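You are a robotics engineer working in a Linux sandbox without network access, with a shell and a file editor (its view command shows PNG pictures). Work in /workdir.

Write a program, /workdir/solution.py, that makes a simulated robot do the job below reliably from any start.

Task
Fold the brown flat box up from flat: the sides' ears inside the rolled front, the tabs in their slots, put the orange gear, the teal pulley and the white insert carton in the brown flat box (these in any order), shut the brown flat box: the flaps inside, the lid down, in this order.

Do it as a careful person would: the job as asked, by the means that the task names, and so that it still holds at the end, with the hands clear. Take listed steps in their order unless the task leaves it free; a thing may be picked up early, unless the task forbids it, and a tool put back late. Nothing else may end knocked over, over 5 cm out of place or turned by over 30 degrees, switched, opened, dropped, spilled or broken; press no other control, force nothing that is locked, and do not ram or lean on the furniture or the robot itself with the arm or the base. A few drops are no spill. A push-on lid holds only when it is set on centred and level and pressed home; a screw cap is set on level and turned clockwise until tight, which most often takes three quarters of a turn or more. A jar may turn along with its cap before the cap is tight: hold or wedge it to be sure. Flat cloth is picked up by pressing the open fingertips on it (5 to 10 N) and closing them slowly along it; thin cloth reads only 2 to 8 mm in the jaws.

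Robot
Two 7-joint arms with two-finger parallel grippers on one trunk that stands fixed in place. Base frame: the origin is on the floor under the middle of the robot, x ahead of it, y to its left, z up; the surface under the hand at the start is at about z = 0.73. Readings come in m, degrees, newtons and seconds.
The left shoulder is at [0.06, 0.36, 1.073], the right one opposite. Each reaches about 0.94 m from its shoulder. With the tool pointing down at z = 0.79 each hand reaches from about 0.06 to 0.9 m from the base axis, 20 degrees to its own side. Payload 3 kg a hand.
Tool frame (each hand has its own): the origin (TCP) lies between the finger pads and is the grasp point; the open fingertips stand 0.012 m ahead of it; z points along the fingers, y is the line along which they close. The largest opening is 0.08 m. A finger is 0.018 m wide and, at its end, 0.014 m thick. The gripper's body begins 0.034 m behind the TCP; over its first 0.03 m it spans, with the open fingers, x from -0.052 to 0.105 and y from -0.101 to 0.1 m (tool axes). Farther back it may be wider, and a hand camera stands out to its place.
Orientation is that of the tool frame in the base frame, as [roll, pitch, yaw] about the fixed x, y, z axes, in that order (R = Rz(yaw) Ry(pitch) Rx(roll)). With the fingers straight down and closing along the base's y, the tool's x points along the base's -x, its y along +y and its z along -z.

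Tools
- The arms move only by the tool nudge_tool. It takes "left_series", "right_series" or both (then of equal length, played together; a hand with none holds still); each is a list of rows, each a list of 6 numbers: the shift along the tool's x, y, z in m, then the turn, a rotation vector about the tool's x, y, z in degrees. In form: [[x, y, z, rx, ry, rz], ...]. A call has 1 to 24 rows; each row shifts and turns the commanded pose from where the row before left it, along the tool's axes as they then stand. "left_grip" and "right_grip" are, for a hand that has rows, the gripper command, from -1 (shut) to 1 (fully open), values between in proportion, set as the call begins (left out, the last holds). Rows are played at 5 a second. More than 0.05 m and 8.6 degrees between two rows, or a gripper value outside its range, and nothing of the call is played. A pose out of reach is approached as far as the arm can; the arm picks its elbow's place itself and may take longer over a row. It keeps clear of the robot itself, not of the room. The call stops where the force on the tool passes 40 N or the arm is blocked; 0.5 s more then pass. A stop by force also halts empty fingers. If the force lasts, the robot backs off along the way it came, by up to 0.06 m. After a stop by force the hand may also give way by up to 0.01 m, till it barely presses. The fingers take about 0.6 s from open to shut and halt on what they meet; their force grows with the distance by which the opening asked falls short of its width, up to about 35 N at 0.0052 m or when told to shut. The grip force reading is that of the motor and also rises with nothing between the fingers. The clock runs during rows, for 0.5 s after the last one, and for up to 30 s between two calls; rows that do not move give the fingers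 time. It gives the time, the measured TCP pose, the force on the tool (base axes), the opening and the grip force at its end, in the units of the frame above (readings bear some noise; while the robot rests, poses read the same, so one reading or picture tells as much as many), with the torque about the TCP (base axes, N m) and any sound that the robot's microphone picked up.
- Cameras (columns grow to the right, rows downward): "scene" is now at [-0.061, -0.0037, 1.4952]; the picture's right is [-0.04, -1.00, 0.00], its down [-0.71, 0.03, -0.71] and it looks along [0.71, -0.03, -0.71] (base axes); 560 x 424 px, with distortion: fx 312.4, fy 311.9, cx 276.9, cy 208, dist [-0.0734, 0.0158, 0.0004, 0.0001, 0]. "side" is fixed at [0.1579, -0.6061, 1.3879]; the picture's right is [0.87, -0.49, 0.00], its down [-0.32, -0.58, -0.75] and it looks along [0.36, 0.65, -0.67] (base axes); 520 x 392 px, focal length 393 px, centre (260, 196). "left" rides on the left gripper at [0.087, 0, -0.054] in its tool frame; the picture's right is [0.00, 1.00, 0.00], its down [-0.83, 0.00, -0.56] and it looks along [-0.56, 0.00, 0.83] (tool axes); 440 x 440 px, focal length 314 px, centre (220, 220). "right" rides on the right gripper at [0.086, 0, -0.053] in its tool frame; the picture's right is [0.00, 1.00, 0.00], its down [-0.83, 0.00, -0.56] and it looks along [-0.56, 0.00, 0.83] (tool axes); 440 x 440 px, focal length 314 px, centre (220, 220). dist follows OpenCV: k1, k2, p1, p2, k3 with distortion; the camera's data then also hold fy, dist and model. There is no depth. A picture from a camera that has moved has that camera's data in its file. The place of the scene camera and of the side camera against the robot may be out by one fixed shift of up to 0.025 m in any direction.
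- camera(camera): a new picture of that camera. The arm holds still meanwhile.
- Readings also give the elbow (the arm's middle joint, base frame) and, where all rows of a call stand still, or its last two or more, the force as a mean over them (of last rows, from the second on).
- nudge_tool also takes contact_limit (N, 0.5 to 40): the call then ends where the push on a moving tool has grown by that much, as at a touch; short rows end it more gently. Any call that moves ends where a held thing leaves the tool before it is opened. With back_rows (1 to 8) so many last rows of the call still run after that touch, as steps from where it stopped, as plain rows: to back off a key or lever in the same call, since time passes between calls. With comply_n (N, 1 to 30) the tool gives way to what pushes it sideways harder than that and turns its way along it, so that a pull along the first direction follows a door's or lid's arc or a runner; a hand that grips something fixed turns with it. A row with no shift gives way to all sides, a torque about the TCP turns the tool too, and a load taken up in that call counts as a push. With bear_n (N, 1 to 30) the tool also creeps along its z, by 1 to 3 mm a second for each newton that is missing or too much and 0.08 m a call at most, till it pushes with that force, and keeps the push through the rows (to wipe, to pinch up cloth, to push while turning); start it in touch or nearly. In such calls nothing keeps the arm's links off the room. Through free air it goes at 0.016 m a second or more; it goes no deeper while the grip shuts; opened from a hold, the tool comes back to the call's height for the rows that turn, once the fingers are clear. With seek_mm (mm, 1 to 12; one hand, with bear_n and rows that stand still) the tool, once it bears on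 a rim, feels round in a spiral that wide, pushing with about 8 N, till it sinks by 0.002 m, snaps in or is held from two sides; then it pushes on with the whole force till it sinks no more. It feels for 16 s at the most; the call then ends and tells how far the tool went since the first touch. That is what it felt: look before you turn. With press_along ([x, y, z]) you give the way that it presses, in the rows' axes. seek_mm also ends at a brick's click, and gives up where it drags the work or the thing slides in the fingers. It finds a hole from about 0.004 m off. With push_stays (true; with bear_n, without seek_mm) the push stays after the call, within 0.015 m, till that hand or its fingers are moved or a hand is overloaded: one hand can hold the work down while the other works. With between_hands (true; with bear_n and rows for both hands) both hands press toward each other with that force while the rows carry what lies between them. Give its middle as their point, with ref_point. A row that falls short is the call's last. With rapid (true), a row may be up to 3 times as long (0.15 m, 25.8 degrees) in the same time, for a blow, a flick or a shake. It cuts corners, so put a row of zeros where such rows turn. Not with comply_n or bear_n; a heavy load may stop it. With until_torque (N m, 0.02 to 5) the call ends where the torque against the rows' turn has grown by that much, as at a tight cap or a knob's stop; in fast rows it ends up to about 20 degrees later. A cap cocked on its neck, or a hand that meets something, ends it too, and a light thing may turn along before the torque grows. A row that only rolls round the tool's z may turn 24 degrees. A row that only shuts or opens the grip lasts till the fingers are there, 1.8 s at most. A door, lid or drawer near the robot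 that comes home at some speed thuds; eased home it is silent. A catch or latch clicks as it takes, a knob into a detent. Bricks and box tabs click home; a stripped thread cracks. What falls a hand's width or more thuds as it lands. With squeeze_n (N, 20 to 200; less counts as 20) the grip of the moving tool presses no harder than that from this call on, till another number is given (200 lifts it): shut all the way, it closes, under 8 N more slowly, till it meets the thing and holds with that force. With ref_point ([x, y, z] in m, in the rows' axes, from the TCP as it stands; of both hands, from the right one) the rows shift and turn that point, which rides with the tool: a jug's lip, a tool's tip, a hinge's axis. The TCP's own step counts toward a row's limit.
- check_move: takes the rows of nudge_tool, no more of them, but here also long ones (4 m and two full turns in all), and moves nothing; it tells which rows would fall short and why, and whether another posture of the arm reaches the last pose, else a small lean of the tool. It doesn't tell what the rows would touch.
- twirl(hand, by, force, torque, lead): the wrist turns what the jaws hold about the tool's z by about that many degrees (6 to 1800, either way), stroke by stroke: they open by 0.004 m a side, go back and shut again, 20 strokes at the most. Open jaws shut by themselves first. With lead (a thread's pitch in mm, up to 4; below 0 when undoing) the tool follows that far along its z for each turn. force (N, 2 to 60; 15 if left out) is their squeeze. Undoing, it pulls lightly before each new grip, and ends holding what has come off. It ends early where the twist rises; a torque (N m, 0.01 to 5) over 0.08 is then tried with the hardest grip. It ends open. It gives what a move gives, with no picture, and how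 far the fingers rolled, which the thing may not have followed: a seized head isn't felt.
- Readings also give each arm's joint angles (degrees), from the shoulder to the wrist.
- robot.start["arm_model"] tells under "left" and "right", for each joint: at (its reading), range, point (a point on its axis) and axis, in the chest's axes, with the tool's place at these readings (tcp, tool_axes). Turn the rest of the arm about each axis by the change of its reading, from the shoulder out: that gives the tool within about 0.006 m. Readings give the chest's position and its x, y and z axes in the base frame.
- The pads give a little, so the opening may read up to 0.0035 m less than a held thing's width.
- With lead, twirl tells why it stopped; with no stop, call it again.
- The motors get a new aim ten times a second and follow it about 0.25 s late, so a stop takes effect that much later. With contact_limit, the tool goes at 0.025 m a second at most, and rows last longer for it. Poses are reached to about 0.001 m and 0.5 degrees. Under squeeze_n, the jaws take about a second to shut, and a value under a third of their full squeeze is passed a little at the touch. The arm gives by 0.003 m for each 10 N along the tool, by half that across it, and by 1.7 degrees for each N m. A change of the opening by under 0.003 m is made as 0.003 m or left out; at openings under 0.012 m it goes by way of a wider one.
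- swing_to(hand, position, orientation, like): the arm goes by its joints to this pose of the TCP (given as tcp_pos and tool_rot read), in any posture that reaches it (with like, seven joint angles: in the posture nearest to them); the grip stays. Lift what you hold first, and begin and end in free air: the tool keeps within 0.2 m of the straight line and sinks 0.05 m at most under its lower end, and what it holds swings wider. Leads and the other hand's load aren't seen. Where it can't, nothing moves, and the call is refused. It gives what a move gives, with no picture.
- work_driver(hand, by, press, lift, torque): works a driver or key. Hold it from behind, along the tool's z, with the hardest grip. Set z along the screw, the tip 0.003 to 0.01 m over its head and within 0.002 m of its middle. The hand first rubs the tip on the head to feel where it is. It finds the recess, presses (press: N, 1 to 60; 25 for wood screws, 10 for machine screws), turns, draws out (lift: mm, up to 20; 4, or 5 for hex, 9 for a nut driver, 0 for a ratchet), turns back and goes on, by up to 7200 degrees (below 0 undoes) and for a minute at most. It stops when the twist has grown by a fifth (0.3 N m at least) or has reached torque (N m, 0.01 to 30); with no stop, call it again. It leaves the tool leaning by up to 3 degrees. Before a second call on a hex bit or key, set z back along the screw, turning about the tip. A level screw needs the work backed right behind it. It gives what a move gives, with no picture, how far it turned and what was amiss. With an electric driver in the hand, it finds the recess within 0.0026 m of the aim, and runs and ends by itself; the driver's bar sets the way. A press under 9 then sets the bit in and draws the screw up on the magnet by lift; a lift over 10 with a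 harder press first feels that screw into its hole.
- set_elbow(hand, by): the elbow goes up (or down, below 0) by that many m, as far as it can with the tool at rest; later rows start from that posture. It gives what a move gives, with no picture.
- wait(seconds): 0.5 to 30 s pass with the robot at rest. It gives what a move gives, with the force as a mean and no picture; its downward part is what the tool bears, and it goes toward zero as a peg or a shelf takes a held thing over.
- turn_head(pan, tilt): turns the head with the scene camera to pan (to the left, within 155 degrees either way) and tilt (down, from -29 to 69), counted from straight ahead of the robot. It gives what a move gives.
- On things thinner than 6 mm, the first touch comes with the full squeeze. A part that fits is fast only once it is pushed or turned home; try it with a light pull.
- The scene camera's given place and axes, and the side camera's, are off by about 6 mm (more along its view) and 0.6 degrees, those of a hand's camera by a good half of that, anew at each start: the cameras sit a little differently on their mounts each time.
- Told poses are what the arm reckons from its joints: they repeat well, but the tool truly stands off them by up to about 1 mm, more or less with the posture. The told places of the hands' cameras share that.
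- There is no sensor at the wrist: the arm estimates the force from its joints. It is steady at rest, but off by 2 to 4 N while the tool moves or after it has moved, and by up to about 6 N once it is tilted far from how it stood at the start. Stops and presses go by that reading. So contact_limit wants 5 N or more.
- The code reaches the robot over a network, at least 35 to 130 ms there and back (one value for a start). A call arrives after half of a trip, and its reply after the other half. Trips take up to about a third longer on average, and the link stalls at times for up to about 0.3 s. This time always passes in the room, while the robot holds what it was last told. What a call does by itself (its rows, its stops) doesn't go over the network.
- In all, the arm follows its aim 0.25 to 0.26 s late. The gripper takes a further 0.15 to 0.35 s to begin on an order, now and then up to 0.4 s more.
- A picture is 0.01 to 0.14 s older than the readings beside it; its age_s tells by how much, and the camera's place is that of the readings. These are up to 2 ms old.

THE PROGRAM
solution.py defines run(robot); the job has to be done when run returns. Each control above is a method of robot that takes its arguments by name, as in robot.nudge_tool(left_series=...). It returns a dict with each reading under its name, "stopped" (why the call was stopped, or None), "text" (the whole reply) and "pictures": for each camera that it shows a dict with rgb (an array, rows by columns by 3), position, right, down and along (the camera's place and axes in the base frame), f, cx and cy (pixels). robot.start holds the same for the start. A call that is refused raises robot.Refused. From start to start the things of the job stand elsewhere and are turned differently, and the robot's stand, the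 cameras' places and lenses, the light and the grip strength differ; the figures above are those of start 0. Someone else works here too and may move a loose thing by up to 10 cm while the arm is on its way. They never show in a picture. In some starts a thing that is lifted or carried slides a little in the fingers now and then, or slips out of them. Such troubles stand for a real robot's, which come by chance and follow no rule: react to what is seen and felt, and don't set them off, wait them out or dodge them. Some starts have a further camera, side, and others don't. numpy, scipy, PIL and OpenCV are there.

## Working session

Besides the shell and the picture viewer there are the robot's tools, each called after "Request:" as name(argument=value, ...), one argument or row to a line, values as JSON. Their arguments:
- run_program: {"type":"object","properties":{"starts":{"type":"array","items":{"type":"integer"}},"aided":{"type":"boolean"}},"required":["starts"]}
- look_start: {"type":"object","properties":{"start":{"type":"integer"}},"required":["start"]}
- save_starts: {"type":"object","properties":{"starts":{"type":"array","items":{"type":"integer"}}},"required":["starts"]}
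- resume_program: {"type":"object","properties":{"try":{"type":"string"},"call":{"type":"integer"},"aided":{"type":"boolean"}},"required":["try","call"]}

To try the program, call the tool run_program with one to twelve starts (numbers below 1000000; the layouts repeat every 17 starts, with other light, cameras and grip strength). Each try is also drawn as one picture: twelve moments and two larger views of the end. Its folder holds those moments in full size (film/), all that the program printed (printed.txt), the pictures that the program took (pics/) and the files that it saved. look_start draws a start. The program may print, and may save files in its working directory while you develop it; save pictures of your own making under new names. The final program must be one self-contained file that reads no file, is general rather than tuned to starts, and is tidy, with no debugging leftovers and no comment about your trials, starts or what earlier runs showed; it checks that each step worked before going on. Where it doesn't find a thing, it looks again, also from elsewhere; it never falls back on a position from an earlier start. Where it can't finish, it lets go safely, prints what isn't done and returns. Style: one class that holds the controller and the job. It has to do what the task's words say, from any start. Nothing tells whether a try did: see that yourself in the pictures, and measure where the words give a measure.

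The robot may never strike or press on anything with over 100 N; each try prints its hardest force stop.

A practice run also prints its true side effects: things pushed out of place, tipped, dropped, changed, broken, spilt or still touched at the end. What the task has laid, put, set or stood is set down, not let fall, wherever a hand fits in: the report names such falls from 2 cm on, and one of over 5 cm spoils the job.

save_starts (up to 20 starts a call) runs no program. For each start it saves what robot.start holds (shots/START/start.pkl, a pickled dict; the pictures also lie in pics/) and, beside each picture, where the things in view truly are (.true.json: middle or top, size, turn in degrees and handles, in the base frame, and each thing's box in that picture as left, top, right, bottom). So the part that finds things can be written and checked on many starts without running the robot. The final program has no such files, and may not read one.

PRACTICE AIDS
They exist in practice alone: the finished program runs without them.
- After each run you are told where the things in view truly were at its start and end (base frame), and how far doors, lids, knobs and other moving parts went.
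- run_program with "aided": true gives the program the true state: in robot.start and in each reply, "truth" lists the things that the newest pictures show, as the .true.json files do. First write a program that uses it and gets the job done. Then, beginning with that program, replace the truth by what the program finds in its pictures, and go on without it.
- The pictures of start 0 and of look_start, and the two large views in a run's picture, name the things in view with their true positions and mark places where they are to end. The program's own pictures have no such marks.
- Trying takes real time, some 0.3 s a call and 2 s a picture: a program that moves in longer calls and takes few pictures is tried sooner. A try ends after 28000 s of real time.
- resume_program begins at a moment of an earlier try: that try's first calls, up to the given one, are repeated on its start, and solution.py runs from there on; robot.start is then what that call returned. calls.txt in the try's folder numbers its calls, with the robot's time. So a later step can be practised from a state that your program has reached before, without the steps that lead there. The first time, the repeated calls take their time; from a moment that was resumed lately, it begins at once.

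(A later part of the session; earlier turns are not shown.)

Request:
resume_program(
  try="084_start220",
  call=503,
  aided=true,
)

```text
start 220: the program ran to its end; ended at 1238 s after 257 calls; force stops 0; side effects: none; picture: runs/096_start220/film.png
truly, at the start (base frame, m): brown flat box middle [0.603, -0.142, 0.731], turned 173.0 degrees; orange gear middle [0.456, 0.08, 0.741], turned 141.0 degrees; brown flat box inside top [0.603, -0.144, 0.733], turned 173.0 degrees; teal pulley middle [0.537, 0.15, 0.74], turned 23.0 degrees; white insert carton middle [0.752, 0.085, 0.74], turned -104.0 degrees; brown flat box lid middle [0.576, -0.359, 0.731], turned to 0.0 degrees (shut 90.0, open 0.0); brown flat box back wall middle [0.589, -0.253, 0.731], turned to -0.0 degrees (shut 90.0, open 0.0); brown flat box right lid wing middle [0.474, -0.35, 0.731], turned to 0.0 degrees (shut 90.0, open 0.0); brown flat box left lid wing middle [0.677, -0.375, 0.731], turned to 0.0 degrees (shut 90.0, open 0.0); brown flat box lid flap middle [0.563, -0.461, 0.731], turned to 0.0 degrees (shut 90.0, open 0.0); brown flat box right back ear middle [0.478, -0.239, 0.731], turned to 0.0 degrees (shut 90.0, open 0.0); brown flat box left back ear middle [0.7, -0.267, 0.731], turned to 0.0 degrees (shut 90.0, open 0.0); brown flat box inner wall middle [0.624, 0.026, 0.731], turned to -0.0 degrees (shut 90.0, open 0.0); brown flat box right side middle [0.492, -0.128, 0.731], turned to 0.0 degrees (shut 90.0, open 0.0); brown flat box left side middle [0.714, -0.156, 0.731], turned to 0.0 degrees (shut 90.0, open 0.0); brown flat box wall top middle [0.621, -0.002, 0.731], turned to -0.0 degrees (shut 90.0, open 0.0)
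truly, at the end (base frame, m): brown flat box middle [0.594, -0.111, 0.731], turned 176.0 degrees; orange gear middle [0.557, -0.136, 0.744], turned -170.0 degrees; brown flat box inside top [0.594, -0.112, 0.733], turned 176.0 degrees; teal pulley middle [0.622, -0.141, 0.743], turned 77.0 degrees; white insert carton middle [0.597, -0.086, 0.743], turned -4.0 degrees; brown flat box lid flap middle [0.57, -0.421, 0.749], turned to 58.6 degrees (shut 90.0, open 0.0); brown flat box right lid wing middle [0.496, -0.326, 0.751], turned to 93.1 degrees (shut 90.0, open 0.0); brown flat box lid middle [0.577, -0.329, 0.731], turned to -0.0 degrees (shut 90.0, open 0.0); brown flat box left lid wing middle [0.658, -0.339, 0.751], turned to 92.6 degrees (shut 90.0, open 0.0); brown flat box right back ear middle [0.527, -0.199, 0.757], turned to 69.4 degrees (shut 90.0, open 0.0); brown flat box back wall middle [0.585, -0.223, 0.731], turned to 0.0 degrees (shut 90.0, open 0.0); brown flat box left back ear middle [0.646, -0.207, 0.757], turned to 72.3 degrees (shut 90.0, open 0.0)
truly, parts that move: brown flat box lid turns from 90 (shut) to 0 (open) degrees: 0 at the start, 0 to 0 on the way, -0 at the end; brown flat box back wall turns from 90 (shut) to 0 (open) degrees: -0 at the start, -0 to -0 on the way, 0 at the end; brown flat box right lid wing turns from 90 (shut) to 0 (open) degrees: 0 at the start, 0 to 93.1 on the way, 93.1 at the end; brown flat box left lid wing turns from 90 (shut) to 0 (open) degrees: 0 at the start, 0 to 92.6 on the way, 92.6 at the end; brown flat box lid flap turns from 90 (shut) to 0 (open) degrees: 0 at the start, 0 to 58.7 on the way, 58.6 at the end; brown flat box right back ear turns from 90 (shut) to 0 (open) degrees: 0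 at the start, 0 to 77.1 on the way, 69.4 at the end; brown flat box left back ear turns from 90 (shut) to 0 (open) degrees: 0 at the start, 0 to 85.6 on the way, 72.3 at the end; brown flat box inner wall turns from 90 (shut) to 0 (open) degrees: -0 at the start, -0 to 91.2 on the way, 91.2 at the end
```

```bash
cd /workdir && cat runs/096_start220/log.txt | cut -c1-260
```

```text
  box [564. -53.  -3.] {'oran': [-32.0, -39.0, 0], 'teal': [34.0, -27.0, 0], 'whit': [-1.0, 26.0, 0]}
   grasp 511 left [564. -27.] [-3.  0.  0.]
  box [564. -54.  -3.] {'oran': [-32.0, -38.0, 0], 'teal': [34.0, -27.0, 0], 'whit': [-26.0, 44.0, 0]}
   grasp 520 left [540.  -9.] [-3.  0.  0.]
  box [562. -51.  -3.] {'oran': [-31.0, -39.0, 0], 'teal': [35.0, -28.0, 0], 'whit': [-46.0, 57.0, 0]}
   grasp 531 left [595. -81.] [-3.  0.  0.]
  box [562. -51.  -3.] {'oran': [-31.0, -39.0, 0], 'teal': [55.0, -50.0, 0], 'whit': [-46.0, 57.0, 0]}
   grasp 540 left [ 614. -104.] [-3.  0.  0.]
  box [569. -59.  -3.] {'oran': [-32.0, -38.0, 0], 'teal': [64.0, -63.0, 0], 'whit': [-46.0, 59.0, 0]}
   grasp 551 left [535. -95.] [-3.  0.  0.]
  box [569. -59.  -3.] {'oran': [-53.0, -58.0, 0], 'teal': [64.0, -63.0, 0], 'whit': [-46.0, 59.0, 0]}
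   grasp 560 left [ 513. -114.] [-93.   0.   0.]
  box [560. -65.  -4.] {'oran': [-61.0, -67.0, 0], 'teal': [65.0, -63.0, 0], 'whit': [-46.0, 58.0, 0]}
   look 572 l 0.96 [558.8 -66.1  -3.6] err [-1.2 -1.1  0.4] nbe 86/66 fbe 86/72 RI 84/88 iw 96/91
   spot 572 oran [ 494. -130.    0.] 0.24 [ 0. -2.] (165.0, 0, 0.733)
   grasp 573 left [ 494. -130.] [-93.6   0.    0. ]
   look 582 l 0.95 [558.9 -66.   -3.6] err [-1.1 -1.   0.4] nbe 86/69 fbe 86/72 RI 84/88 iw 96/91
   spot 582 oran [ 512. -111.    0.] 0.18 [-2. -2.] (165.0, 0, 0.733)
   look 586 l 0.92 [558.2 -65.7  -3.4] err [-1.8 -0.7  0.6] nbe 86/69 fbe 86/72 RI 84/88 iw 96/91
   spot 586 oran [ 512. -110.    0.] 0.24 [-2. -1.] (165.0, 0, 0.733)
   grasp 587 left [ 512. -110.] [-50.  47.   0.]
   grasp 590 left [ 512. -110.] [-3.4  0.   0. ]
   look 600 l 0.94 [558.4 -65.9  -3.7] err [-0.6 -0.9  0.3] nbe 86/69 fbe 86/72 RI 84/88 iw 96/91
   spot 600 oran [534. -89.   0.] 0.20 [-1. -2.] (165.0, 0, 0.733)
   look 604 l 0.92 [558.4 -66.2  -3.8] err [-0.6 -1.2  0.2] RI 84/88 fbe 86/72 iw 96/91 nbe 86/69
   spot 604 oran [535. -89.   0.] 0.25 [ 0. -2.] (165.0, 0, 0.733)
   grasp 605 left [535. -89.] [-30.  47.   0.]
   grasp 609 left [523.6 -91.9] [-3.8 45.5  0. ]
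   look 619 l 0.91 [559.  -66.1  -4. ] err [ 0.  -1.1 -0. ] RI 84/88 fbe 86/72 nbe 86/69 iw 96/91
   spot 619 oran [522.6 -92.9   0. ] 0.26 [-0.4 -1.9] (-169.0, 0, 0.733)
pack orange gear True
  box [559. -65.  -4.] {'teal': [65.0, -63.0, 0], 'whit': [-46.0, 58.0, 0], 'oran': [-34.0, -28.0, 0]}
   look 628 l 0.96 [558.7 -67.3  -3.9] err [-0.3 -2.3  0.1] fbe 86/72 RI 84/88 nbe 86/69 iw 96/91
   spot 628 teal [ 620. -135.    0.] 0.48 [ 1. -3.] (52.0, 0, 0.733)
   grasp 629 left [ 620. -135.] [-3.9  0.   0. ]
   look 638 l 0.96 [558.8 -67.1  -3.9] err [-0.2 -2.1  0.1] fbe 86/72 RI 84/88 nbe 86/69 iw 96/91
   spot 638 teal [ 599. -111.    0.] 0.54 [-1. -1.] (52.0, 0, 0.733)
   look 642 l 0.94 [559.  -66.6  -3.9] err [ 0.  -1.6  0.1] fbe 86/72 RI 84/88 iw 96/91 nbe 86/69
   spot 642 teal [ 599. -112.    0.] 0.49 [-1. -2.] (52.0, 0, 0.733)
   grasp 643 left [ 599. -112.] [-50.  42.   0.]
   grasp 646 left [ 599. -112.] [-3.9  0.   0. ]
   look 656 l 0.93 [563.3 -67.   -4.3] err [-0.7 -1.  -0.3] fbe 86/72 RI 84/88 iw 96/91 nbe 86/69
   spot 656 teal [584. -92.   0.] 0.52 [-1. -1.] (52.0, 0, 0.733)
   look 660 l 0.94 [563.2 -66.5  -4.3] err [-0.8 -0.5 -0.3] fbe 86/72 RI 84/88 iw 96/91 nbe 86/69
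   spot 660 teal [585. -93.   0.] 0.50 [ 0. -2.] (52.0, 0, 0.733)
   grasp 661 left [585. -93.] [-30.  42.   0.]
   grasp 665 left [594.  -96.9] [-4.3 40.6  0. ]
   look 675 l 0.94 [563.2 -66.7  -4.3] err [-0.8 -0.7 -0.3] fbe 86/72 RI 84/88 iw 96/91 nbe 86/69
   spot 675 teal [592.  -98.9   0. ] 0.52 [-1.  -1.9] (77.0, 0, 0.733)
pack teal pulley True
  box [564. -66.  -4.] {'whit': [-46.0, 58.0, 0], 'oran': [-35.0, -29.0, 0], 'teal': [31.0, -29.0, 0]}
   look 682 l 1.0 [563.3 -66.9  -4.1] err [-0.7 -0.9 -0.1] RI 84/88 iw 96/91 nbe 86/69 fbe 86/72
   spot 682 whit [522.  -5.  -4.] 0.60 [0. 0.] (-5.0, 0, 0.733)
   grasp 683 left [522.  -5.] [-94.1   0.    0. ]
   look 692 l 0.0 1.0 [569.3 -75.3  -4.2] err [-0.7 -1.3 -0.2] RI 84/88 iw 96/91 nbe 86/69 fbe 86/72
   spot 692 whit [529. -14.  -4.] 0.72 [0. 0.] (-5.0, 0, 0.733)
   grasp 693 left [529. -14.] [-94.2   0.    0. ]
   look 702 l 0.0 1.0 [575.4 -84.5  -4.3] err [ 0.4 -1.5 -0.3] RI 84/88 iw 96/91 nbe 86/69 fbe 86/72
   spot 702 whit [535. -24.  -6.] 0.75 [0. 0.] (-5.0, 0, 0.733)
   grasp 703 left [535. -24.] [-94.3   0.    0. ]
   look 712 l 0.0 1.0 [581.6 -94.2  -4.3] err [-0.4 -1.2  0.7] RI 84/88 iw 96/91 nbe 86/69 fbe 86/72
   spot 712 whit [542. -35.  -4.] 0.75 [0. 0.] (-5.0, 0, 0.733)
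   grasp 713 left [542. -35.] [-94.3   0.    0. ]
   look 722 l 0.0 1.0 [ 587.6 -102.1   -4.4] err [-0.4 -1.1  0.6] RI 84/88 iw 96/91 nbe 86/69 fbe 86/72
   spot 722 whit [548. -43. 174.] 0.76 [0. 0.] (-5.0, 0, 0.733)
   grasp 723 left [548. -43.] [-94.4   0.    0. ]
   look 732 l 0.0 1.0 [ 593.7 -110.9   -4.5] err [-0.3 -0.9  0.5] RI 84/88 iw 96/91 nbe 86/69 fbe 86/72
   spot 732 whit [555. -53.  -4.] 0.78 [0. 0.] (-5.0, 0, 0.733)
   grasp 733 left [555. -53.] [-94.5   0.    0. ]
   look 742 l 1.0 [ 594.7 -112.5   -4.6] err [-0.3 -1.5  0.4] RI 84/88 iw 96/91 nbe 86/69 fbe 86/72
   spot 742 whit [570. -75. 174.] 0.69 [-1. -1.] (-5.0, 0, 0.733)
   look 746 l 0.95 [ 594.  -112.6   -4.5] err [-1.  -1.6  0.5] RI 84/88 iw 96/91 fbe 86/72 nbe 86/69
   spot 746 whit [570. -74.  -6.] 0.68 [-1.  0.] (-5.0, 0, 0.733)
   grasp 747 left [570. -74.] [-96.  50.   0.]
   grasp 751 left [596.1 -85.6] [-94.5  49.    0. ]
pack white insert carton False
  box [ 594. -111.   -4.] {'whit': [1.0, 25.0, 0], 'oran': [-35.0, -28.0, 0], 'teal': [30.0, -28.0, 0]}
```

```bash
cd /workdir && cp -r src bak/src_096 && cat src/a_head.py src/c_sight.py
```

```text
"""Fold a flat mailer box, pack three things into it and shut it.

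Lengths are in mm, angles in degrees.  The box frame has its origin on the
table under the middle of the base: u runs to the far side wall, v to the front
(the robot's left), and the lid lies towards -v.  A hand pose is
(x, y, z, yaw, lean x, lean y): the tool points down, is turned by yaw, and its
upper end is then leant towards the given direction.
"""
import contextlib
import itertools
from functools import partial

import cv2
import numpy as np
from scipy.optimize import least_squares
from scipy.spatial.transform import Rotation

LEFT, RIGHT = 'left', 'right'
OTHER = {LEFT: RIGHT, RIGHT: LEFT}
SIGN = {LEFT: 1, RIGHT: -1}
TIP = 12.4          # fingertips ahead of the TCP
FLANK = 8.8         # half the width of a finger
FINGER = 14.2       # thickness of a finger
CARD = 3.0
HALF = 86.5         # middle of the base to its creases
GEAR, PULLEY, CARTON = 'orange gear', 'teal pulley', 'white insert carton'
RADIUS = {GEAR: 23.5, PULLEY: 21.0, CARTON: 31.0}
ELBOW_OUT = (-78, 33, 82, 119, -38, 62, 22)      # joint angles of either arm, reaching ahead with its elbow out
BERTH = {GEAR: (-33, -28), PULLEY: (33, -28), CARTON: (0, 27)}


def sin(angle):
    return np.sin(np.radians(angle))


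def cos(angle):
    return np.cos(np.radians(angle))


def turn(vector):
    """Matrix of a rotation vector given in degrees."""
    return cv2.Rodrigues(np.radians(np.asarray(vector, float)))[0]


def flat_turn(angle):
    return np.array([[cos(angle), -sin(angle)], [sin(angle), cos(angle)]])


def tool_axes(pose):
    return turn([-pose[5], pose[4], 0]) @ turn([0, 0, pose[3]]) @ np.diag([-1., 1., -1.])


def die_line():
    """Panels of the blank: parent, point on the crease, way out from it, outline, printed disc."""
    def mirrored(*half):
        return [(s * u, v) for u, v in half for s in (1, -1)]

    panels = {
        'base': (None, (0, 0), (0, 0), mirrored((HALF, HALF), (HALF, -HALF)), None),
        'front': ('base', (0, HALF), (0, 1), mirrored((87.5, HALF), (88, 138.5)), (0, 112)),
        'rim': ('front', (0, 137.7), (0, 1), mirrored((84, 137.7), (84, 144.1)), None),
        'inner wall': ('rim', (0, 144.1), (0, 1), mirrored((84, 144.1), (81, 193.5)), (0, 170.4)),
        'back': ('base', (0, -HALF), (0, -1), mirrored((87, -HALF), (87, -138.5)), (0, -112.2)),
        'lid': ('back', (0, -137.8), (0, -1), mirrored((83.3, -137.8), (83.3, -301.3)), None),
        'flap': ('lid', (0, -300.8), (0, -1), mirrored((77.7, -300.8), (65.8, -343.7)), (0, -322.1))}
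    side = [(HALF, 83.2), (137.5, 83.2), (137.5, -83.2), (HALF, -83.2)]
    ear = [(89.4, 83.2), (135.8, 83.2), (135.8, 123.2), (125.5, 143), (89.4, 143)]
    tab = [(30, 193.5), (32, 196.6), (63, 196.6), (65, 193.5)]
    wing = [(82, -144.3), (91, -146), (100, -151.6), (108, -161), (115, -171.8), (125.5, -192.3),
            (125.5, -277.7), (82, -294.5)]
    for name, s in (('near', -1), ('far', 1)):
        panels[name + ' side'] = ('base', (s * HALF, 0), (s, 0), np.multiply(side, (s, 1)), (s * 111.9, 0))
        panels[name + ' tab'] = ('inner wall', (0, 193.5), (0, 1), np.multiply(tab, (s, 1)), None)
        panels[name + ' wing'] = ('lid', (s * 82, 0), (s, 0), np.multiply(wing, (s, 1)), (s * 103.5, -219.3))
        for end, t in (('front', 1), ('back', -1)):
            panels[f'{name} {end} ear'] = (name + ' side', (0, t * 83.2), (0, t), np.multiply(ear, (s, t)),
                                           (s * 112.7, t * 113))
    return panels


PANELS = die_line()

# What a stage needs of the box's place: hand places within reach (hand, u, v, lean), and strips
# (half width, from v, to v) that the box covers and that the fingers use.
STAGES = {
    'tray': {'reach': [(LEFT, 0, 22, 30), (LEFT, 87, 123, 0), (LEFT, 66, 49, 0), (LEFT, 0, 60, 0),
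                       (RIGHT, 106, 20, 0), (RIGHT, 106, -40, -15)],
             'covers': [(138, -143, 143), (84, 0, 197), (126, -345, -143)],
             'uses': [(165, -55, 35), (12, 0, 226)]},
    'lid': {'reach': [(LEFT, 35, -30, 0), (LEFT, 0, -185, 22), (LEFT, 0, -155, 18), (RIGHT, 95, -215, -15)],
            'covers': [(90, -143, 90), (126, -345, -143)],
            'uses': [(100, -90, 110), (150, -255, -200)]}}


class BoxPacker:
    """Controller for both arms, the models of what they see, and the job."""

    def __init__(self, robot):
        self.robot = robot
        self.reply = robot.start
        self.arm_model = robot.start['arm_model']
        self.table = 730.0
        self.edge = 0.0                     # x of the table's near edge
        self.box = np.zeros(3)              # x, y, yaw
        self.angle = dict.fromkeys(PANELS, 0.0)
        self.loose = set()                  # folded panels whose angles are followed in the pictures
        self.stage = 'tray'
        self.things = {}                    # x, y, yaw of the things that still lie on the table
        self.packed = {}                    # u, v of the things in the box
        self.slipped = set()                # things that have left the fingers and may lie on any face
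        self.sure_table = np.zeros(2)       # range of y that is known to be table
        self.clicks = 0
        self.mount = {camera: np.zeros(6) for camera in (LEFT, RIGHT, 'scene')}
        self.grey = {camera: np.zeros(3, np.float32) for camera in self.mount}
        self.aim = {hand: np.zeros(6) for hand in OTHER}
        self.held = None                    # hand and place by which the box is held down
        self.rest_force = np.zeros(3)
        for hand in OTHER:
            self.aim[hand] = self.measured(hand)

    # ---------------------------------------------------------------- seeing

    def picture(self, camera):
        """A new picture with its camera's data, how card-like each pixel is, and which pixels the robot hides."""
        shot = self.robot.camera(camera=camera)['pictures'][camera]
        return self.prepare(camera, shot)

    def prepare(self, camera, shot):
        view = dict(shot, camera=camera, position=1000 * np.array(shot['position']),
                    axes=Rotation.from_matrix(np.array([shot['right'], shot['down'], shot['along']]).T).as_matrix())
        colour = np.log(cv2.GaussianBlur(np.asarray(shot['rgb'], np.float32), (0, 0), 0.7) + 8)
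        clear = view['clear'] = np.ones(colour.shape[:2], np.uint8)
        if camera != 'scene':
            clear[300:] = 0
        blocks = [block for hand in OTHER if hand != camera for block in self.arm_blocks(hand)]
        blocks += [self.table_points((self.edge - 200, self.edge + 8), (y, y + 100)).reshape(-1, 3)
                   for y in range(-900, 500, 100)]
        eye, axes = self.camera_pose(view)
        for corners in blocks:
            points = np.linspace(corners[:, None], corners, 12).reshape(-1, 3)
            ahead = points[(points - eye) @ axes[:, 2] > 10]
            if len(ahead):
                self.fill(clear, self.project(view, ahead), 0)
        tint = np.dstack([colour[..., 0] - colour[..., 2], colour[..., 0] - colour[..., 1], colour.mean(-1)])
        top = self.project(view, self.table_points(range(400, 951, 6), range(-600, 251, 6)))
        bare = self.sample(tint, top)[self.sample(clear & ~self.render(view), top) > 0]
        if len(bare) > 100:
            self.grey[camera] = np.median(bare[bare[:, 0] < np.percentile(bare[:, 0], 25) + 0.1], 0)
        view['tint'] = tint - self.grey[camera]
        view['light'] = view['tint'][..., 2].copy()
        shadow = np.interp(view['light'], (-2, -1.4, -1, -0.7), (1.04, 0.34, 0.08, 0))     # lit by the card alone
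        view['brown'] = view['tint'][..., 0] - shadow.astype(np.float32)
        view['card'] = np.clip((view['brown'] - 0.06) / 0.2, 0, 1)
        view['evidence'] = (2 * view['card'] - 1) * clear
        return view

    def table_points(self, xs, ys, height=0):
        return np.stack(np.meshgrid(xs, ys, self.table + height, indexing='ij'), -1)[:, :, 0]

    def find_table_edge(self, view):
        """The near edge is where the wooden rim gives way to the grey top."""
        xs = np.arange(280, 600, 2)
        tint = self.sample(view['tint'][..., 0], self.project(view, self.table_points(xs, range(-450, 101, 5))))
        self.edge = xs[3 + np.median(tint[:-6] - tint[6:], 1).argmax()]

    def arm_blocks(self, hand):
        """Corners of convex blocks that cover the fingers, the hand and the forearm."""
        def block(*ranges):
            return np.array(list(itertools.product(*ranges)), float)

        pose, spread = self.measured(hand), self.opening(hand) / 2 + 18
        fingers = np.r_[block((-12, 12), (-spread, spread), (15,)),
                        block((-15, 15), (-spread - 12, spread + 12), (-34,))]
        local = [fingers, block((-34, 34), (-104, 104), (-32, -110)), block((-55, 110), (-35, 35), (-40, -110)),
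                 block((-55, 55), (-55, 55), (-100, -270))]
        blocks = [pose[:3] + corners @ tool_axes(pose).T for corners in local]
        ends = np.array([pose[:3] - 207 * tool_axes(pose)[:, 2], 1000 * np.array(self.reply[hand + '_elbow'])])
        return blocks + [(ends[:, None] + block((-60, 60), (-60, 60), (-60, 60))).reshape(-1, 3)]

    def camera_pose(self, view):
        mount = self.mount[view['camera']]
        return view['position'] + view['axes'] @ mount[:3], view['axes'] @ turn(mount[3:])

    def project(self, view, points):
        position, axes = self.camera_pose(view)
        local = (points - position) @ axes
        depth = np.maximum(local[..., 2], 10)
        x, y = local[..., 0] / depth, local[..., 1] / depth
        if 'dist' in view:
            k1, k2, p1, p2, k3 = view['dist']
            r = np.minimum(x * x + y * y, 2.0)
            gain = 1 + r * (k1 + r * (k2 + r * k3))
            x, y = x * gain + 2 * p1 * x * y + p2 * (r + 2 * x * x), y * gain + 2 * p2 * x * y + p1 * (r + 2 * y * y)
        return np.stack([view['cx'] + view['f'] * x, view['cy'] + view.get('fy', view['f']) * y], -1) - 0.5

    @staticmethod
    def fill(image, pixels, value):
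        cv2.fillConvexPoly(image, cv2.convexHull(np.round(8 * pixels).astype(np.int32)), value, shift=3)

    @staticmethod
    def sample(image, pixels):
        pixels = pixels.astype(np.float32)
        return cv2.remap(image, pixels[..., 0], pixels[..., 1], cv2.INTER_LINEAR)

    def shapes(self):
        """The box as it is believed to stand: (panel, corners, is card) for each panel and each disc facing up."""
        frames = {None: (turn([0, 0, self.box[2]]), np.r_[self.box[:2], self.table])}
        ring = 12.05 * np.c_[cos(np.arange(0, 360, 22.5)), sin(np.arange(0, 360, 22.5))]
        shapes = []
        for name, (parent, crease, out, outline, disc) in PANELS.items():
            axes, origin = frames[parent]
            pivot = np.r_[crease, CARD / 2]
            folded = axes @ turn([out[1] * self.angle[name], -out[0] * self.angle[name], 0])
            origin = origin + axes @ pivot - folded @ pivot
            frames[name] = folded, origin
            face = origin + np.asarray(outline) @ folded[:, :2].T
            shapes.append((name, np.concatenate([face, face + CARD * folded[:, 2]]), True))
            if disc:
                shapes.append((name, origin + (disc + ring) @ folded[:, :2].T + CARD * folded[:, 2], False))
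        return shapes

    def render(self, view):
        """Mask of the pixels where card is expected."""
        mask = np.zeros_like(view['clear'])
        eye = self.camera_pose(view)[0]
        shapes = self.shapes()
        level = {name: corners[:, 2].mean() for name, corners, card in shapes if card}
        for name, corners, card in sorted(shapes, key=lambda shape: level[shape[0]]):
            normal = np.cross(corners[4] - corners[0], corners[7] - corners[4])
            if card or (normal[2] > 0.7 * np.linalg.norm(normal) and normal @ (eye - corners[0]) > 0):
                self.fill(mask, self.project(view, corners), int(card))
        return mask

    def agreement(self, view):
        mask = self.render(view)
        return cv2.mean(view['evidence'], mask)[0] * cv2.countNonZero(mask)

    def best_box(self, view, candidates):
        def merit(box):
            self.box = box
            return self.agreement(view)

        self.box = max((np.array(box, float) for box in candidates), key=merit)

    def climb(self, view, size):
        """Shift and turn the model in ever smaller steps while it covers the card better."""
        steps = np.r_[np.zeros((1, 3)), np.diag([1, 1, 0.3]), -np.diag([1, 1, 0.3]), [[0, 1, 0.3], [0, -1, -0.3]],
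                      [[1, 0, 0.3], [-1, 0, -0.3], [1, 0, -0.3], [-1, 0, 0.3]]]
        while size > 1.5:
            before = self.box
            self.best_box(view, before + size * steps)
            if np.array_equal(before, self.box):
                size /= 2

    def best_angles(self, view, panels):
        """Try all angles of the given panels, favouring those near the expected ones."""
        def merit(angles):
            self.angle.update(zip(panels, map(float, angles)))
            return self.agreement(view) - 0.5 * np.abs(angles - expected).sum()

        expected = np.array([self.angle[panel] for panel in panels])
        merit(max(itertools.product(range(0, 125, 4), repeat=len(panels)), key=merit))
        self.loose.update(panels)

    def find_edges(self, view, span):
        """Match points on the model's outline with the nearest card edge in the picture.

        Gives for each point its two corners, its place between them, the outward normal, the pixel of the
        edge, and whether an edge was found.
        """
        shapes = self.shapes()
        corners = np.concatenate([shape[1] for shape in shapes])
        pixels = self.project(view, corners)
        marks, first = [], 0
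        for _, shape, card in shapes:
            hull = first + cv2.convexHull(pixels[first:first + len(shape)].astype(np.float32), None, not card, False)
            for a, b in zip(hull.ravel(), np.roll(hull.ravel(), -1)):
                count = min(int(np.linalg.norm(pixels[b] - pixels[a]) / 7 + 0.65), 80)
                marks += [(a, b, (k + 0.5) / count, card) for k in range(count)]
            first += len(shape)
        a, b, share, outline = (np.array(column) for column in zip(*marks))
        point = self.project(view, corners[a] + share[:, None] * (corners[b] - corners[a]))
        normal = (pixels[b] - pixels[a]) @ [[0, -1], [1, 0]]
        normal /= np.linalg.norm(normal, axis=1, keepdims=True)

        def across(image, offsets):
            return self.sample(image, point[:, None] + normal[:, None] * np.array(offsets)[:, None])

        visible = ((across(self.render(view), (-2.5, 0, 2.0, 3.5))[:, [0, 2, 3]] == (1, 0, 0)).all(1)
                   & across(view['clear'], (-5, 5)).all(1))
        offsets = np.arange(-span - 2, span + 2.1, 0.5)
        dark = 2 * across(view['light'], offsets)
        coarse = np.where(outline[:, None], across(view['card'], offsets), dark)
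        fine = np.where(outline[:, None], across(view['brown'], offsets), np.exp(dark / 2))
        drop = np.minimum(coarse[:, :-8] - coarse[:, 8:], 1.2)
        best = (drop - 0.3 * np.abs(offsets[4:-4]) / span).argmax(1)
        slope = np.take_along_axis(np.maximum(-np.diff(fine), 0), best[:, None] + np.arange(8), 1) ** 2 + 1e-9
        shift = offsets[best] + slope @ np.arange(0.25, 4, 0.5) / slope.sum(1)
        found = drop[np.arange(len(best)), best] > 0.4
        return [column[visible] for column in (a, b, share, normal, point + shift[:, None] * normal, found)]

    def fit(self, views, cameras=()):
        """Refine the box's place, its folded angles and the mounts of the named cameras.

        Gives for each view the share of the expected outline that was seen where the model has it.
        """
        loose = sorted(self.loose)
        start = np.concatenate([self.box, [self.angle[name] for name in loose]] + [np.zeros(6) for _ in cameras])
        spread = np.concatenate([[10, 10, 4], np.full(len(loose), 2.0)]
                                + [np.repeat([15, 0.6] if camera == 'scene' else [4, 0.4], 3) for camera in cameras])

        def errors(values, matches):
            self.box = values[:3].copy()
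            self.angle.update(zip(loose, values[3:]))
            self.mount.update(zip(cameras, values[3 + len(loose):].reshape(-1, 6).copy()))
            corners = np.concatenate([shape[1] for shape in self.shapes()])
            return [np.where(found, ((self.project(view, corners[a] + share[:, None] * (corners[b] - corners[a]))
                                      - edge) * normal).sum(1), 9)
                    for view, (a, b, share, normal, edge, found) in zip(views, matches)]

        values = np.concatenate([start[:3 + len(loose)]] + [self.mount[camera] for camera in cameras])
        for span in (12, 8, 4, 3) if cameras else (7, 3):
            matches = [self.find_edges(view, span) for view in views]
            values = least_squares(lambda x: np.concatenate(errors(x, matches) + [(x - start) / spread]), values,
                                   x_scale=spread, loss='cauchy', f_scale=span / 4, max_nfev=12, ftol=1e-4).x
            misses = errors(values, matches)
        return [(np.abs(miss) < 1.6).sum() / max(len(miss), 40) for miss in misses]

    def search(self, view):
        """Find the box anywhere in front of the robot."""
        self.best_box(view, itertools.product(range(450, 801, 50), range(-350, 151, 50), range(-60, 61, 20)))
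        self.climb(view, 32)
        return self.fit([view])[0]
```

```bash
cd /workdir && cat src/d_things.py src/e_look.py src/h_shut.py
```

```text
    def spot(self, view, name, middle=(650, -130), span=(290, 540), labelled=True):
        """Best match for one of the three things in a picture: its x, y, yaw and how well it stands out."""
        red_blue, red_green = view['tint'][..., 0], view['tint'][..., 1]
        green_blue = red_blue - red_green
        blue = np.clip(np.minimum(0.5 * red_green - green_blue - 0.03, -red_green), 0, 0.15)
        if name == GEAR:
            feature = np.clip(np.minimum(red_green - 0.25 * green_blue - 0.1, 3 * green_blue), 0, 0.4)
        elif name == PULLEY:
            feature = np.clip(-red_green - np.abs(green_blue) - 0.03, 0, 0.7)
        else:
            feature = 0.5 * view['light'] - np.clip(np.abs(red_blue) - 0.05, 0, 0.25) + 5 * blue
        yaw, turns = 0.0, range(0, 180, 12)
        for grid in (3.0, 1.0):
            xs, ys = (np.arange(c - s, c + s, grid) for c, s in zip(middle, span))
            pixels = self.project(view, self.table_points(xs, ys, {GEAR: 11, PULLEY: 15, CARTON: 20}[name]))
            seen = self.sample(view['clear'], pixels).astype(np.float32)
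            maps = [self.sample(image, pixels) * seen for image in (feature, blue)]
            across = np.moveaxis(np.mgrid[-39:39.1:grid, -39:39.1:grid], 0, -1)
            best = (-1.0,)
            for yaw in turns if name == CARTON else (0,):
                outside = ((np.abs(across @ flat_turn(yaw)) - (25, 18)).max(-1) if name == CARTON
                           else np.linalg.norm(across, axis=-1) - RADIUS[name])
                inner = np.clip(0.5 - outside / grid, 0, 1)
                ring = np.clip(0.5 - (outside - 7) / grid, 0, 1) - inner
                share, total, rim_share, rim_total = (
                    cv2.filter2D(image, -1, kernel / kernel.sum(), borderType=cv2.BORDER_CONSTANT)
                    for kernel in (inner, ring) for image in (seen, maps[0]))
                contrast = total / (share + 1e-6) - rim_total / (rim_share + 1e-6)
                if name == CARTON and labelled:
                    label = cv2.filter2D(maps[1], -1, inner / inner.sum())
                    contrast = np.minimum(contrast, 14 * label + 0.2 * contrast)
                contrast[(share < 0.9) | (rim_share < 0.6)] = -1
                i, j = np.unravel_index(contrast.argmax(), contrast.shape)
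                best = max(best, (float(contrast[i, j]), xs[i], ys[j], yaw))
            middle, span, turns = best[1:3], (50, 50), best[3] + np.arange(-10, 11, 2)
        return np.array(best[1:]), best[0]

    def peer(self, hand, point, yaw, height, slant=24):
        """Take a picture with a hand camera that sees a point of the table so far off the vertical."""
        ahead = np.array([cos(yaw), sin(yaw)])
        place = point + ahead * (87 - (height + 66) * sin(slant) / cos(slant))
        pose = self.tool_pose(np.r_[place, self.table + height], yaw)
        inward = np.r_[np.array([60, 360 * SIGN[hand]]) - place, 0, 0, 0, 0]
        while self.slack(hand, pose) < 20:
            pose += 0.01 * inward
        self.reach(hand, pose)
        self.call('wait', seconds=0.5)
        return self.picture(hand)

    def peer_at_box(self, hand, u, v, yaw, height):
        return self.peer(hand, self.box[:2] + flat_turn(self.box[2]) @ (u, v), yaw + self.box[2], height)

    def look(self, hand, u, v, yaw, height=160, unsure=()):
        self.follow(self.peer_at_box(hand, u, v, yaw, height), unsure)

    def follow(self, view, unsure=()):
        """Renew the box's place from a hand camera's view, and seek the angles of the panels just worked on."""
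        before, angles, fits = self.box, self.angle, []
        for sizes in ((0,), (8, 4)):
            self.box, self.angle = before, dict(angles)
            for size in sizes:
                self.best_angles(view, unsure)
                self.climb(view, size)
            fits.append((self.fit([view])[0], self.box, self.angle))
            if fits[-1][0] > 0.8:
                break
        seen, self.box, self.angle = max(fits, key=lambda fit: fit[0])
        if seen < 0.55 or self.held and np.linalg.norm((self.box - before) * (1, 1, 2)) > 20:
            self.box, self.angle = before, angles
            raise RuntimeError('the box is not seen where it should be')

    def find_box(self):
        """Find the box with the head camera, both hands out of the way."""
        for hand in OTHER:
            self.park(hand)
        if not self.edge:
            self.find_table_edge(self.picture('scene'))
        for _ in range(2):
            view = self.picture('scene')
            if self.search(view) > 0.45:
                return view
            self.call('turn_head', pan=-10, tilt=50)
        raise RuntimeError('the box is not found')

    def feel_table(self):
        """Touch the base to learn the height of the table."""
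        self.reach(RIGHT, self.on_box(0, 0, 25, 90), gap=0)
        if self.move(RIGHT, self.on_box(0, 0, -20, 90), step=2, contact_limit=6):
            raise RuntimeError('the table is not felt')
        self.table += self.tip(RIGHT)[2] - CARD
        self.rise(RIGHT)

    def calibrate(self):
        """Learn how the cameras sit on their mounts from several views of the flat blank."""
        self.find_box()
        self.feel_table()
        views = []
        for hand, places in ((RIGHT, ((60, -70, 150), (-110, 10, 260), (-270, 100, 120))),
                             (LEFT, ((-60, 70, 150), (0, -10, 260), (140, -100, 120)))):
            for v, yaw, height in places:
                views.append(self.peer_at_box(hand, 0, v, yaw - self.box[2], height))
                self.climb(views[-1], 16)
            self.park(hand)
        self.fit(views, (LEFT, RIGHT))
        box, scene = self.box, self.find_box()
        self.mount['scene'][:3] += scene['axes'].T @ np.r_[box[:2] - self.box[:2], 0]
        self.box = box
        seen = self.fit(views + [scene], (LEFT, RIGHT, 'scene'))
        self.find_table_edge(scene)
        self.sure_table = self.box[1] + np.array([-300, 190]) * cos(self.box[2])
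        return sorted(seen[:-1])[1] > 0.7

    def find_things(self, names):
        """Look for the named things from above: first where they should be, then all over the table."""
        missing = set(names)
        places = [(LEFT, 640, self.sure_table[1] + 40), (LEFT, 740, 150), (LEFT, 540, 230), (LEFT, 540, -30),
                  (RIGHT, 780, -150), (RIGHT, 560, -250), (RIGHT, 700, -480)]
        for hand, x, y in places:
            if not missing:
                break
            if self.measured(OTHER[hand])[1] * SIGN[hand] > -390:
                self.park(OTHER[hand])
            view = self.peer(hand, np.array([x, y]), 0, 330, 28)
            for name in sorted(missing):
                place, contrast = self.spot(view, name)
                if contrast > 0.115:
                    self.things[name] = place
                    self.sure_table[1] = max(self.sure_table[1], place[1] + 20)
                    missing.remove(name)
        return not missing


    # -------------------------------------------------------------- shutting

    def fold_wing(self, side):
        panel = side + ' wing'
        self.hold(LEFT, 0, -155, 18, 60)
        if not self.raise_panel(RIGHT, panel, -216, -260):
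            return False
        self.fold(RIGHT, panel, -245, 158)
        self.look(RIGHT, 0, -260, 90, unsure=[panel])
        return self.angle[panel] > 84

    def fold_flap(self):
        """Bend the front flap only so far that it will still press on the front wall from inside."""
        crease, _, width = self.crease('flap', 0)

        def flank(distance, z):
            return self.on_box(0, crease[1] - distance, z, 90, (0, -10), (0, FLANK))

        def push(a):
            return flank(*self.push_point(width, a, 7))

        self.reach(RIGHT, self.on_box(0, -330, 100, 90))
        self.hold(LEFT, 0, -185, 22, 60)
        if not self.raise_panel(RIGHT, 'flap', 0, -300, least=12, gap=40, tops=(28, 48), least_push=7):
            return False
        self.reach(RIGHT, flank(width + 9, 8), 50)
        self.move(RIGHT, *[push(a) for a in np.linspace(15, 100, 14)])
        self.call('wait', seconds=8)
        self.move(RIGHT, *[push(a) for a in np.linspace(95, 35, 7)], free=True)
        self.angle['flap'] = 59
        self.look(RIGHT, 0, -300, 90, unsure=['flap'])
        return self.angle['flap'] > 48

    def pin(self, v=84, z=51):
        """Pose of the left hand, lying low, with the edge of its fingertips on the rolled front."""
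        return self.on_box(0, v, z, -90, (0, 55), (0, FLANK))

    def look_at_lid(self):
        self.look(RIGHT, 0, -150, 90, 240, unsure=[panel for panel in ('back', 'lid') if panel in self.loose])

    def hold_rim(self):
        if self.held != (LEFT, 0, 84):
            self.reach(LEFT, self.pin(110, 100), 60, 100)
            self.look_at_lid()
            self.move(LEFT, self.pin(z=62), free=True)
            self.rest_force = self.force(LEFT)
            self.move(LEFT, self.pin(), step=3)
            self.press(LEFT, down=14)
            self.held = (LEFT, 0, 84)

    def square_ears(self):
        """Push both back ears in, for one that stands out over the back keeps it from rising."""
        self.reach(RIGHT, self.on_box(0, -118, 25, 90), 80)
        self.move(RIGHT, self.on_box(0, -87, 25, 90), self.on_box(0, -105, 25, 90), step=4)

    @staticmethod
    def lid_point(back, slope, along, off=0.0):
        """v and z of a point so far along the lid and off its outer face, given the slopes of back and lid."""
        return (-HALF - 51.3 * cos(back) - along * cos(slope) - off * sin(slope),
                1.5 + 51.3 * sin(back) + along * sin(slope) - off * cos(slope))

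    def lid_slope(self):
        return self.angle['back'] + self.angle['lid']

    def raise_lid(self):
        """Lift the lid by its flap until the creases keep it off the table."""
        def grip(slope, out=20):
            flap = 65 + 0.85 * slope
            v, z = self.lid_point(0.7 * slope, slope, 163)
            return self.on_box(0, v - out * cos(flap), z + out * sin(flap), 0, (0, flap - 90))

        self.hold_rim()
        rest = self.lid_slope()
        if rest > 17:
            return True
        self.square_ears()
        self.reach(RIGHT, grip(rest, 80), 30)
        self.move(RIGHT, grip(rest))
        if self.pinch(RIGHT, squeeze_n=20):
            self.loose.update(('back', 'lid'))
            self.move(RIGHT, *[grip(slope) for slope in np.linspace(rest, 80, 20)[1:]])
            self.call('wait', seconds=6)
            self.move(RIGHT, *[grip(slope) for slope in np.linspace(80, 40, 8)[1:]])
            self.angle.update(back=24, lid=4)
            rest = 40
        self.jaws(RIGHT, 30)
        self.move(RIGHT, grip(rest, 70), free=True)
        before = self.box
        self.look_at_lid()
        if np.linalg.norm(self.box - before) < 5:       # the flat lid gave the truer place
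            self.box = before
        return self.lid_slope() > 17

    def shut_lid(self):
        """Swing the lid over with the right hand while the left one steers the flap in behind the front."""
        def sweep(slope, along=None, yaw=90):
            along = along or np.interp(slope, (15, 35, 110, 136), (156, 143, 138, 100))
            lean = np.interp(slope, (15, 30, 70), (-45, -56, -40))
            off = 1.5 + FLANK * abs(sin(slope - lean))
            return self.on_box(0, *self.lid_point(min(0.75 * slope, 90), slope, along, off), yaw, (0, lean))

        def lower(slope):
            lean = np.interp(slope, (156, 186), (-38, -8))
            off = 1.5 + FINGER * max(sin(slope - lean), 0)
            along = np.interp(slope, (140, 156), (69, 77))
            return self.on_box(0, *self.lid_point(90, slope, along, off), 0, (0, lean), (0, 40))

        def check_lid():
            if np.linalg.norm((self.measured(RIGHT) - self.aim[RIGHT])[:3]) > 5:
                raise RuntimeError('the lid is stuck')

        def flank(v, z):
            return self.on_box(0, v, z, -90, (0, 40), (0, -FLANK))

        def steer(slope, bend):
            v, z = self.lid_point(90, slope, 163)
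            flap, out = slope + bend, min(25, z - 68)
            return flank(v - out * cos(flap) - 1.5 * sin(flap), z + out * sin(flap) - 1.5 * cos(flap))

        self.hold_rim()
        self.move(RIGHT, self.on_box(0, -370, 200, 45, (0, -10)), self.on_box(0, -370, 110, 90, (0, -45)),
                  self.on_box(0, -345, 50, 90, (0, -45)), sweep(15), gap=0)
        self.move(RIGHT, *[sweep(slope) for slope in np.linspace(15, 132, 24)[1:]])
        self.angle.update(back=50, lid=25)
        self.move(RIGHT, sweep(138, 70), sweep(138, 70, 0), step=10)
        self.move(RIGHT, lower(140), gap=80, step=8)
        self.move(RIGHT, *[lower(slope) for slope in (142, 144, 146, 148)])
        check_lid()
        self.held = None
        self.move_both(self.pin(z=60), lower(150), 3)
        self.move_both(self.pin(140, 78), lower(156), 4)
        check_lid()
        self.move(LEFT, flank(135, 135), steer(156, 35))
        self.move(LEFT, *[steer(156, bend) for bend in (45, 55, 65, 75, 85, 95, 104)], step=4)
        for slope in (160, 163, 166, 169):
            self.move_both(steer(slope, 104), lower(slope), 4)
        self.move(LEFT, flank(90, 72), flank(140, 120), free=True)
        self.move(RIGHT, lower(174), lower(178), lower(181), step=2)
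        self.call('wait', seconds=8)
        self.rise(RIGHT, 260)
        return self.lid_is_down()

    def lid_is_down(self):
        self.park(LEFT)
        self.angle.update(back=88, lid=92, flap=85)
        self.loose.clear()
        self.look(RIGHT, 0, -10, 0, 260, unsure=['lid'])
        return self.angle['lid'] > 87
```

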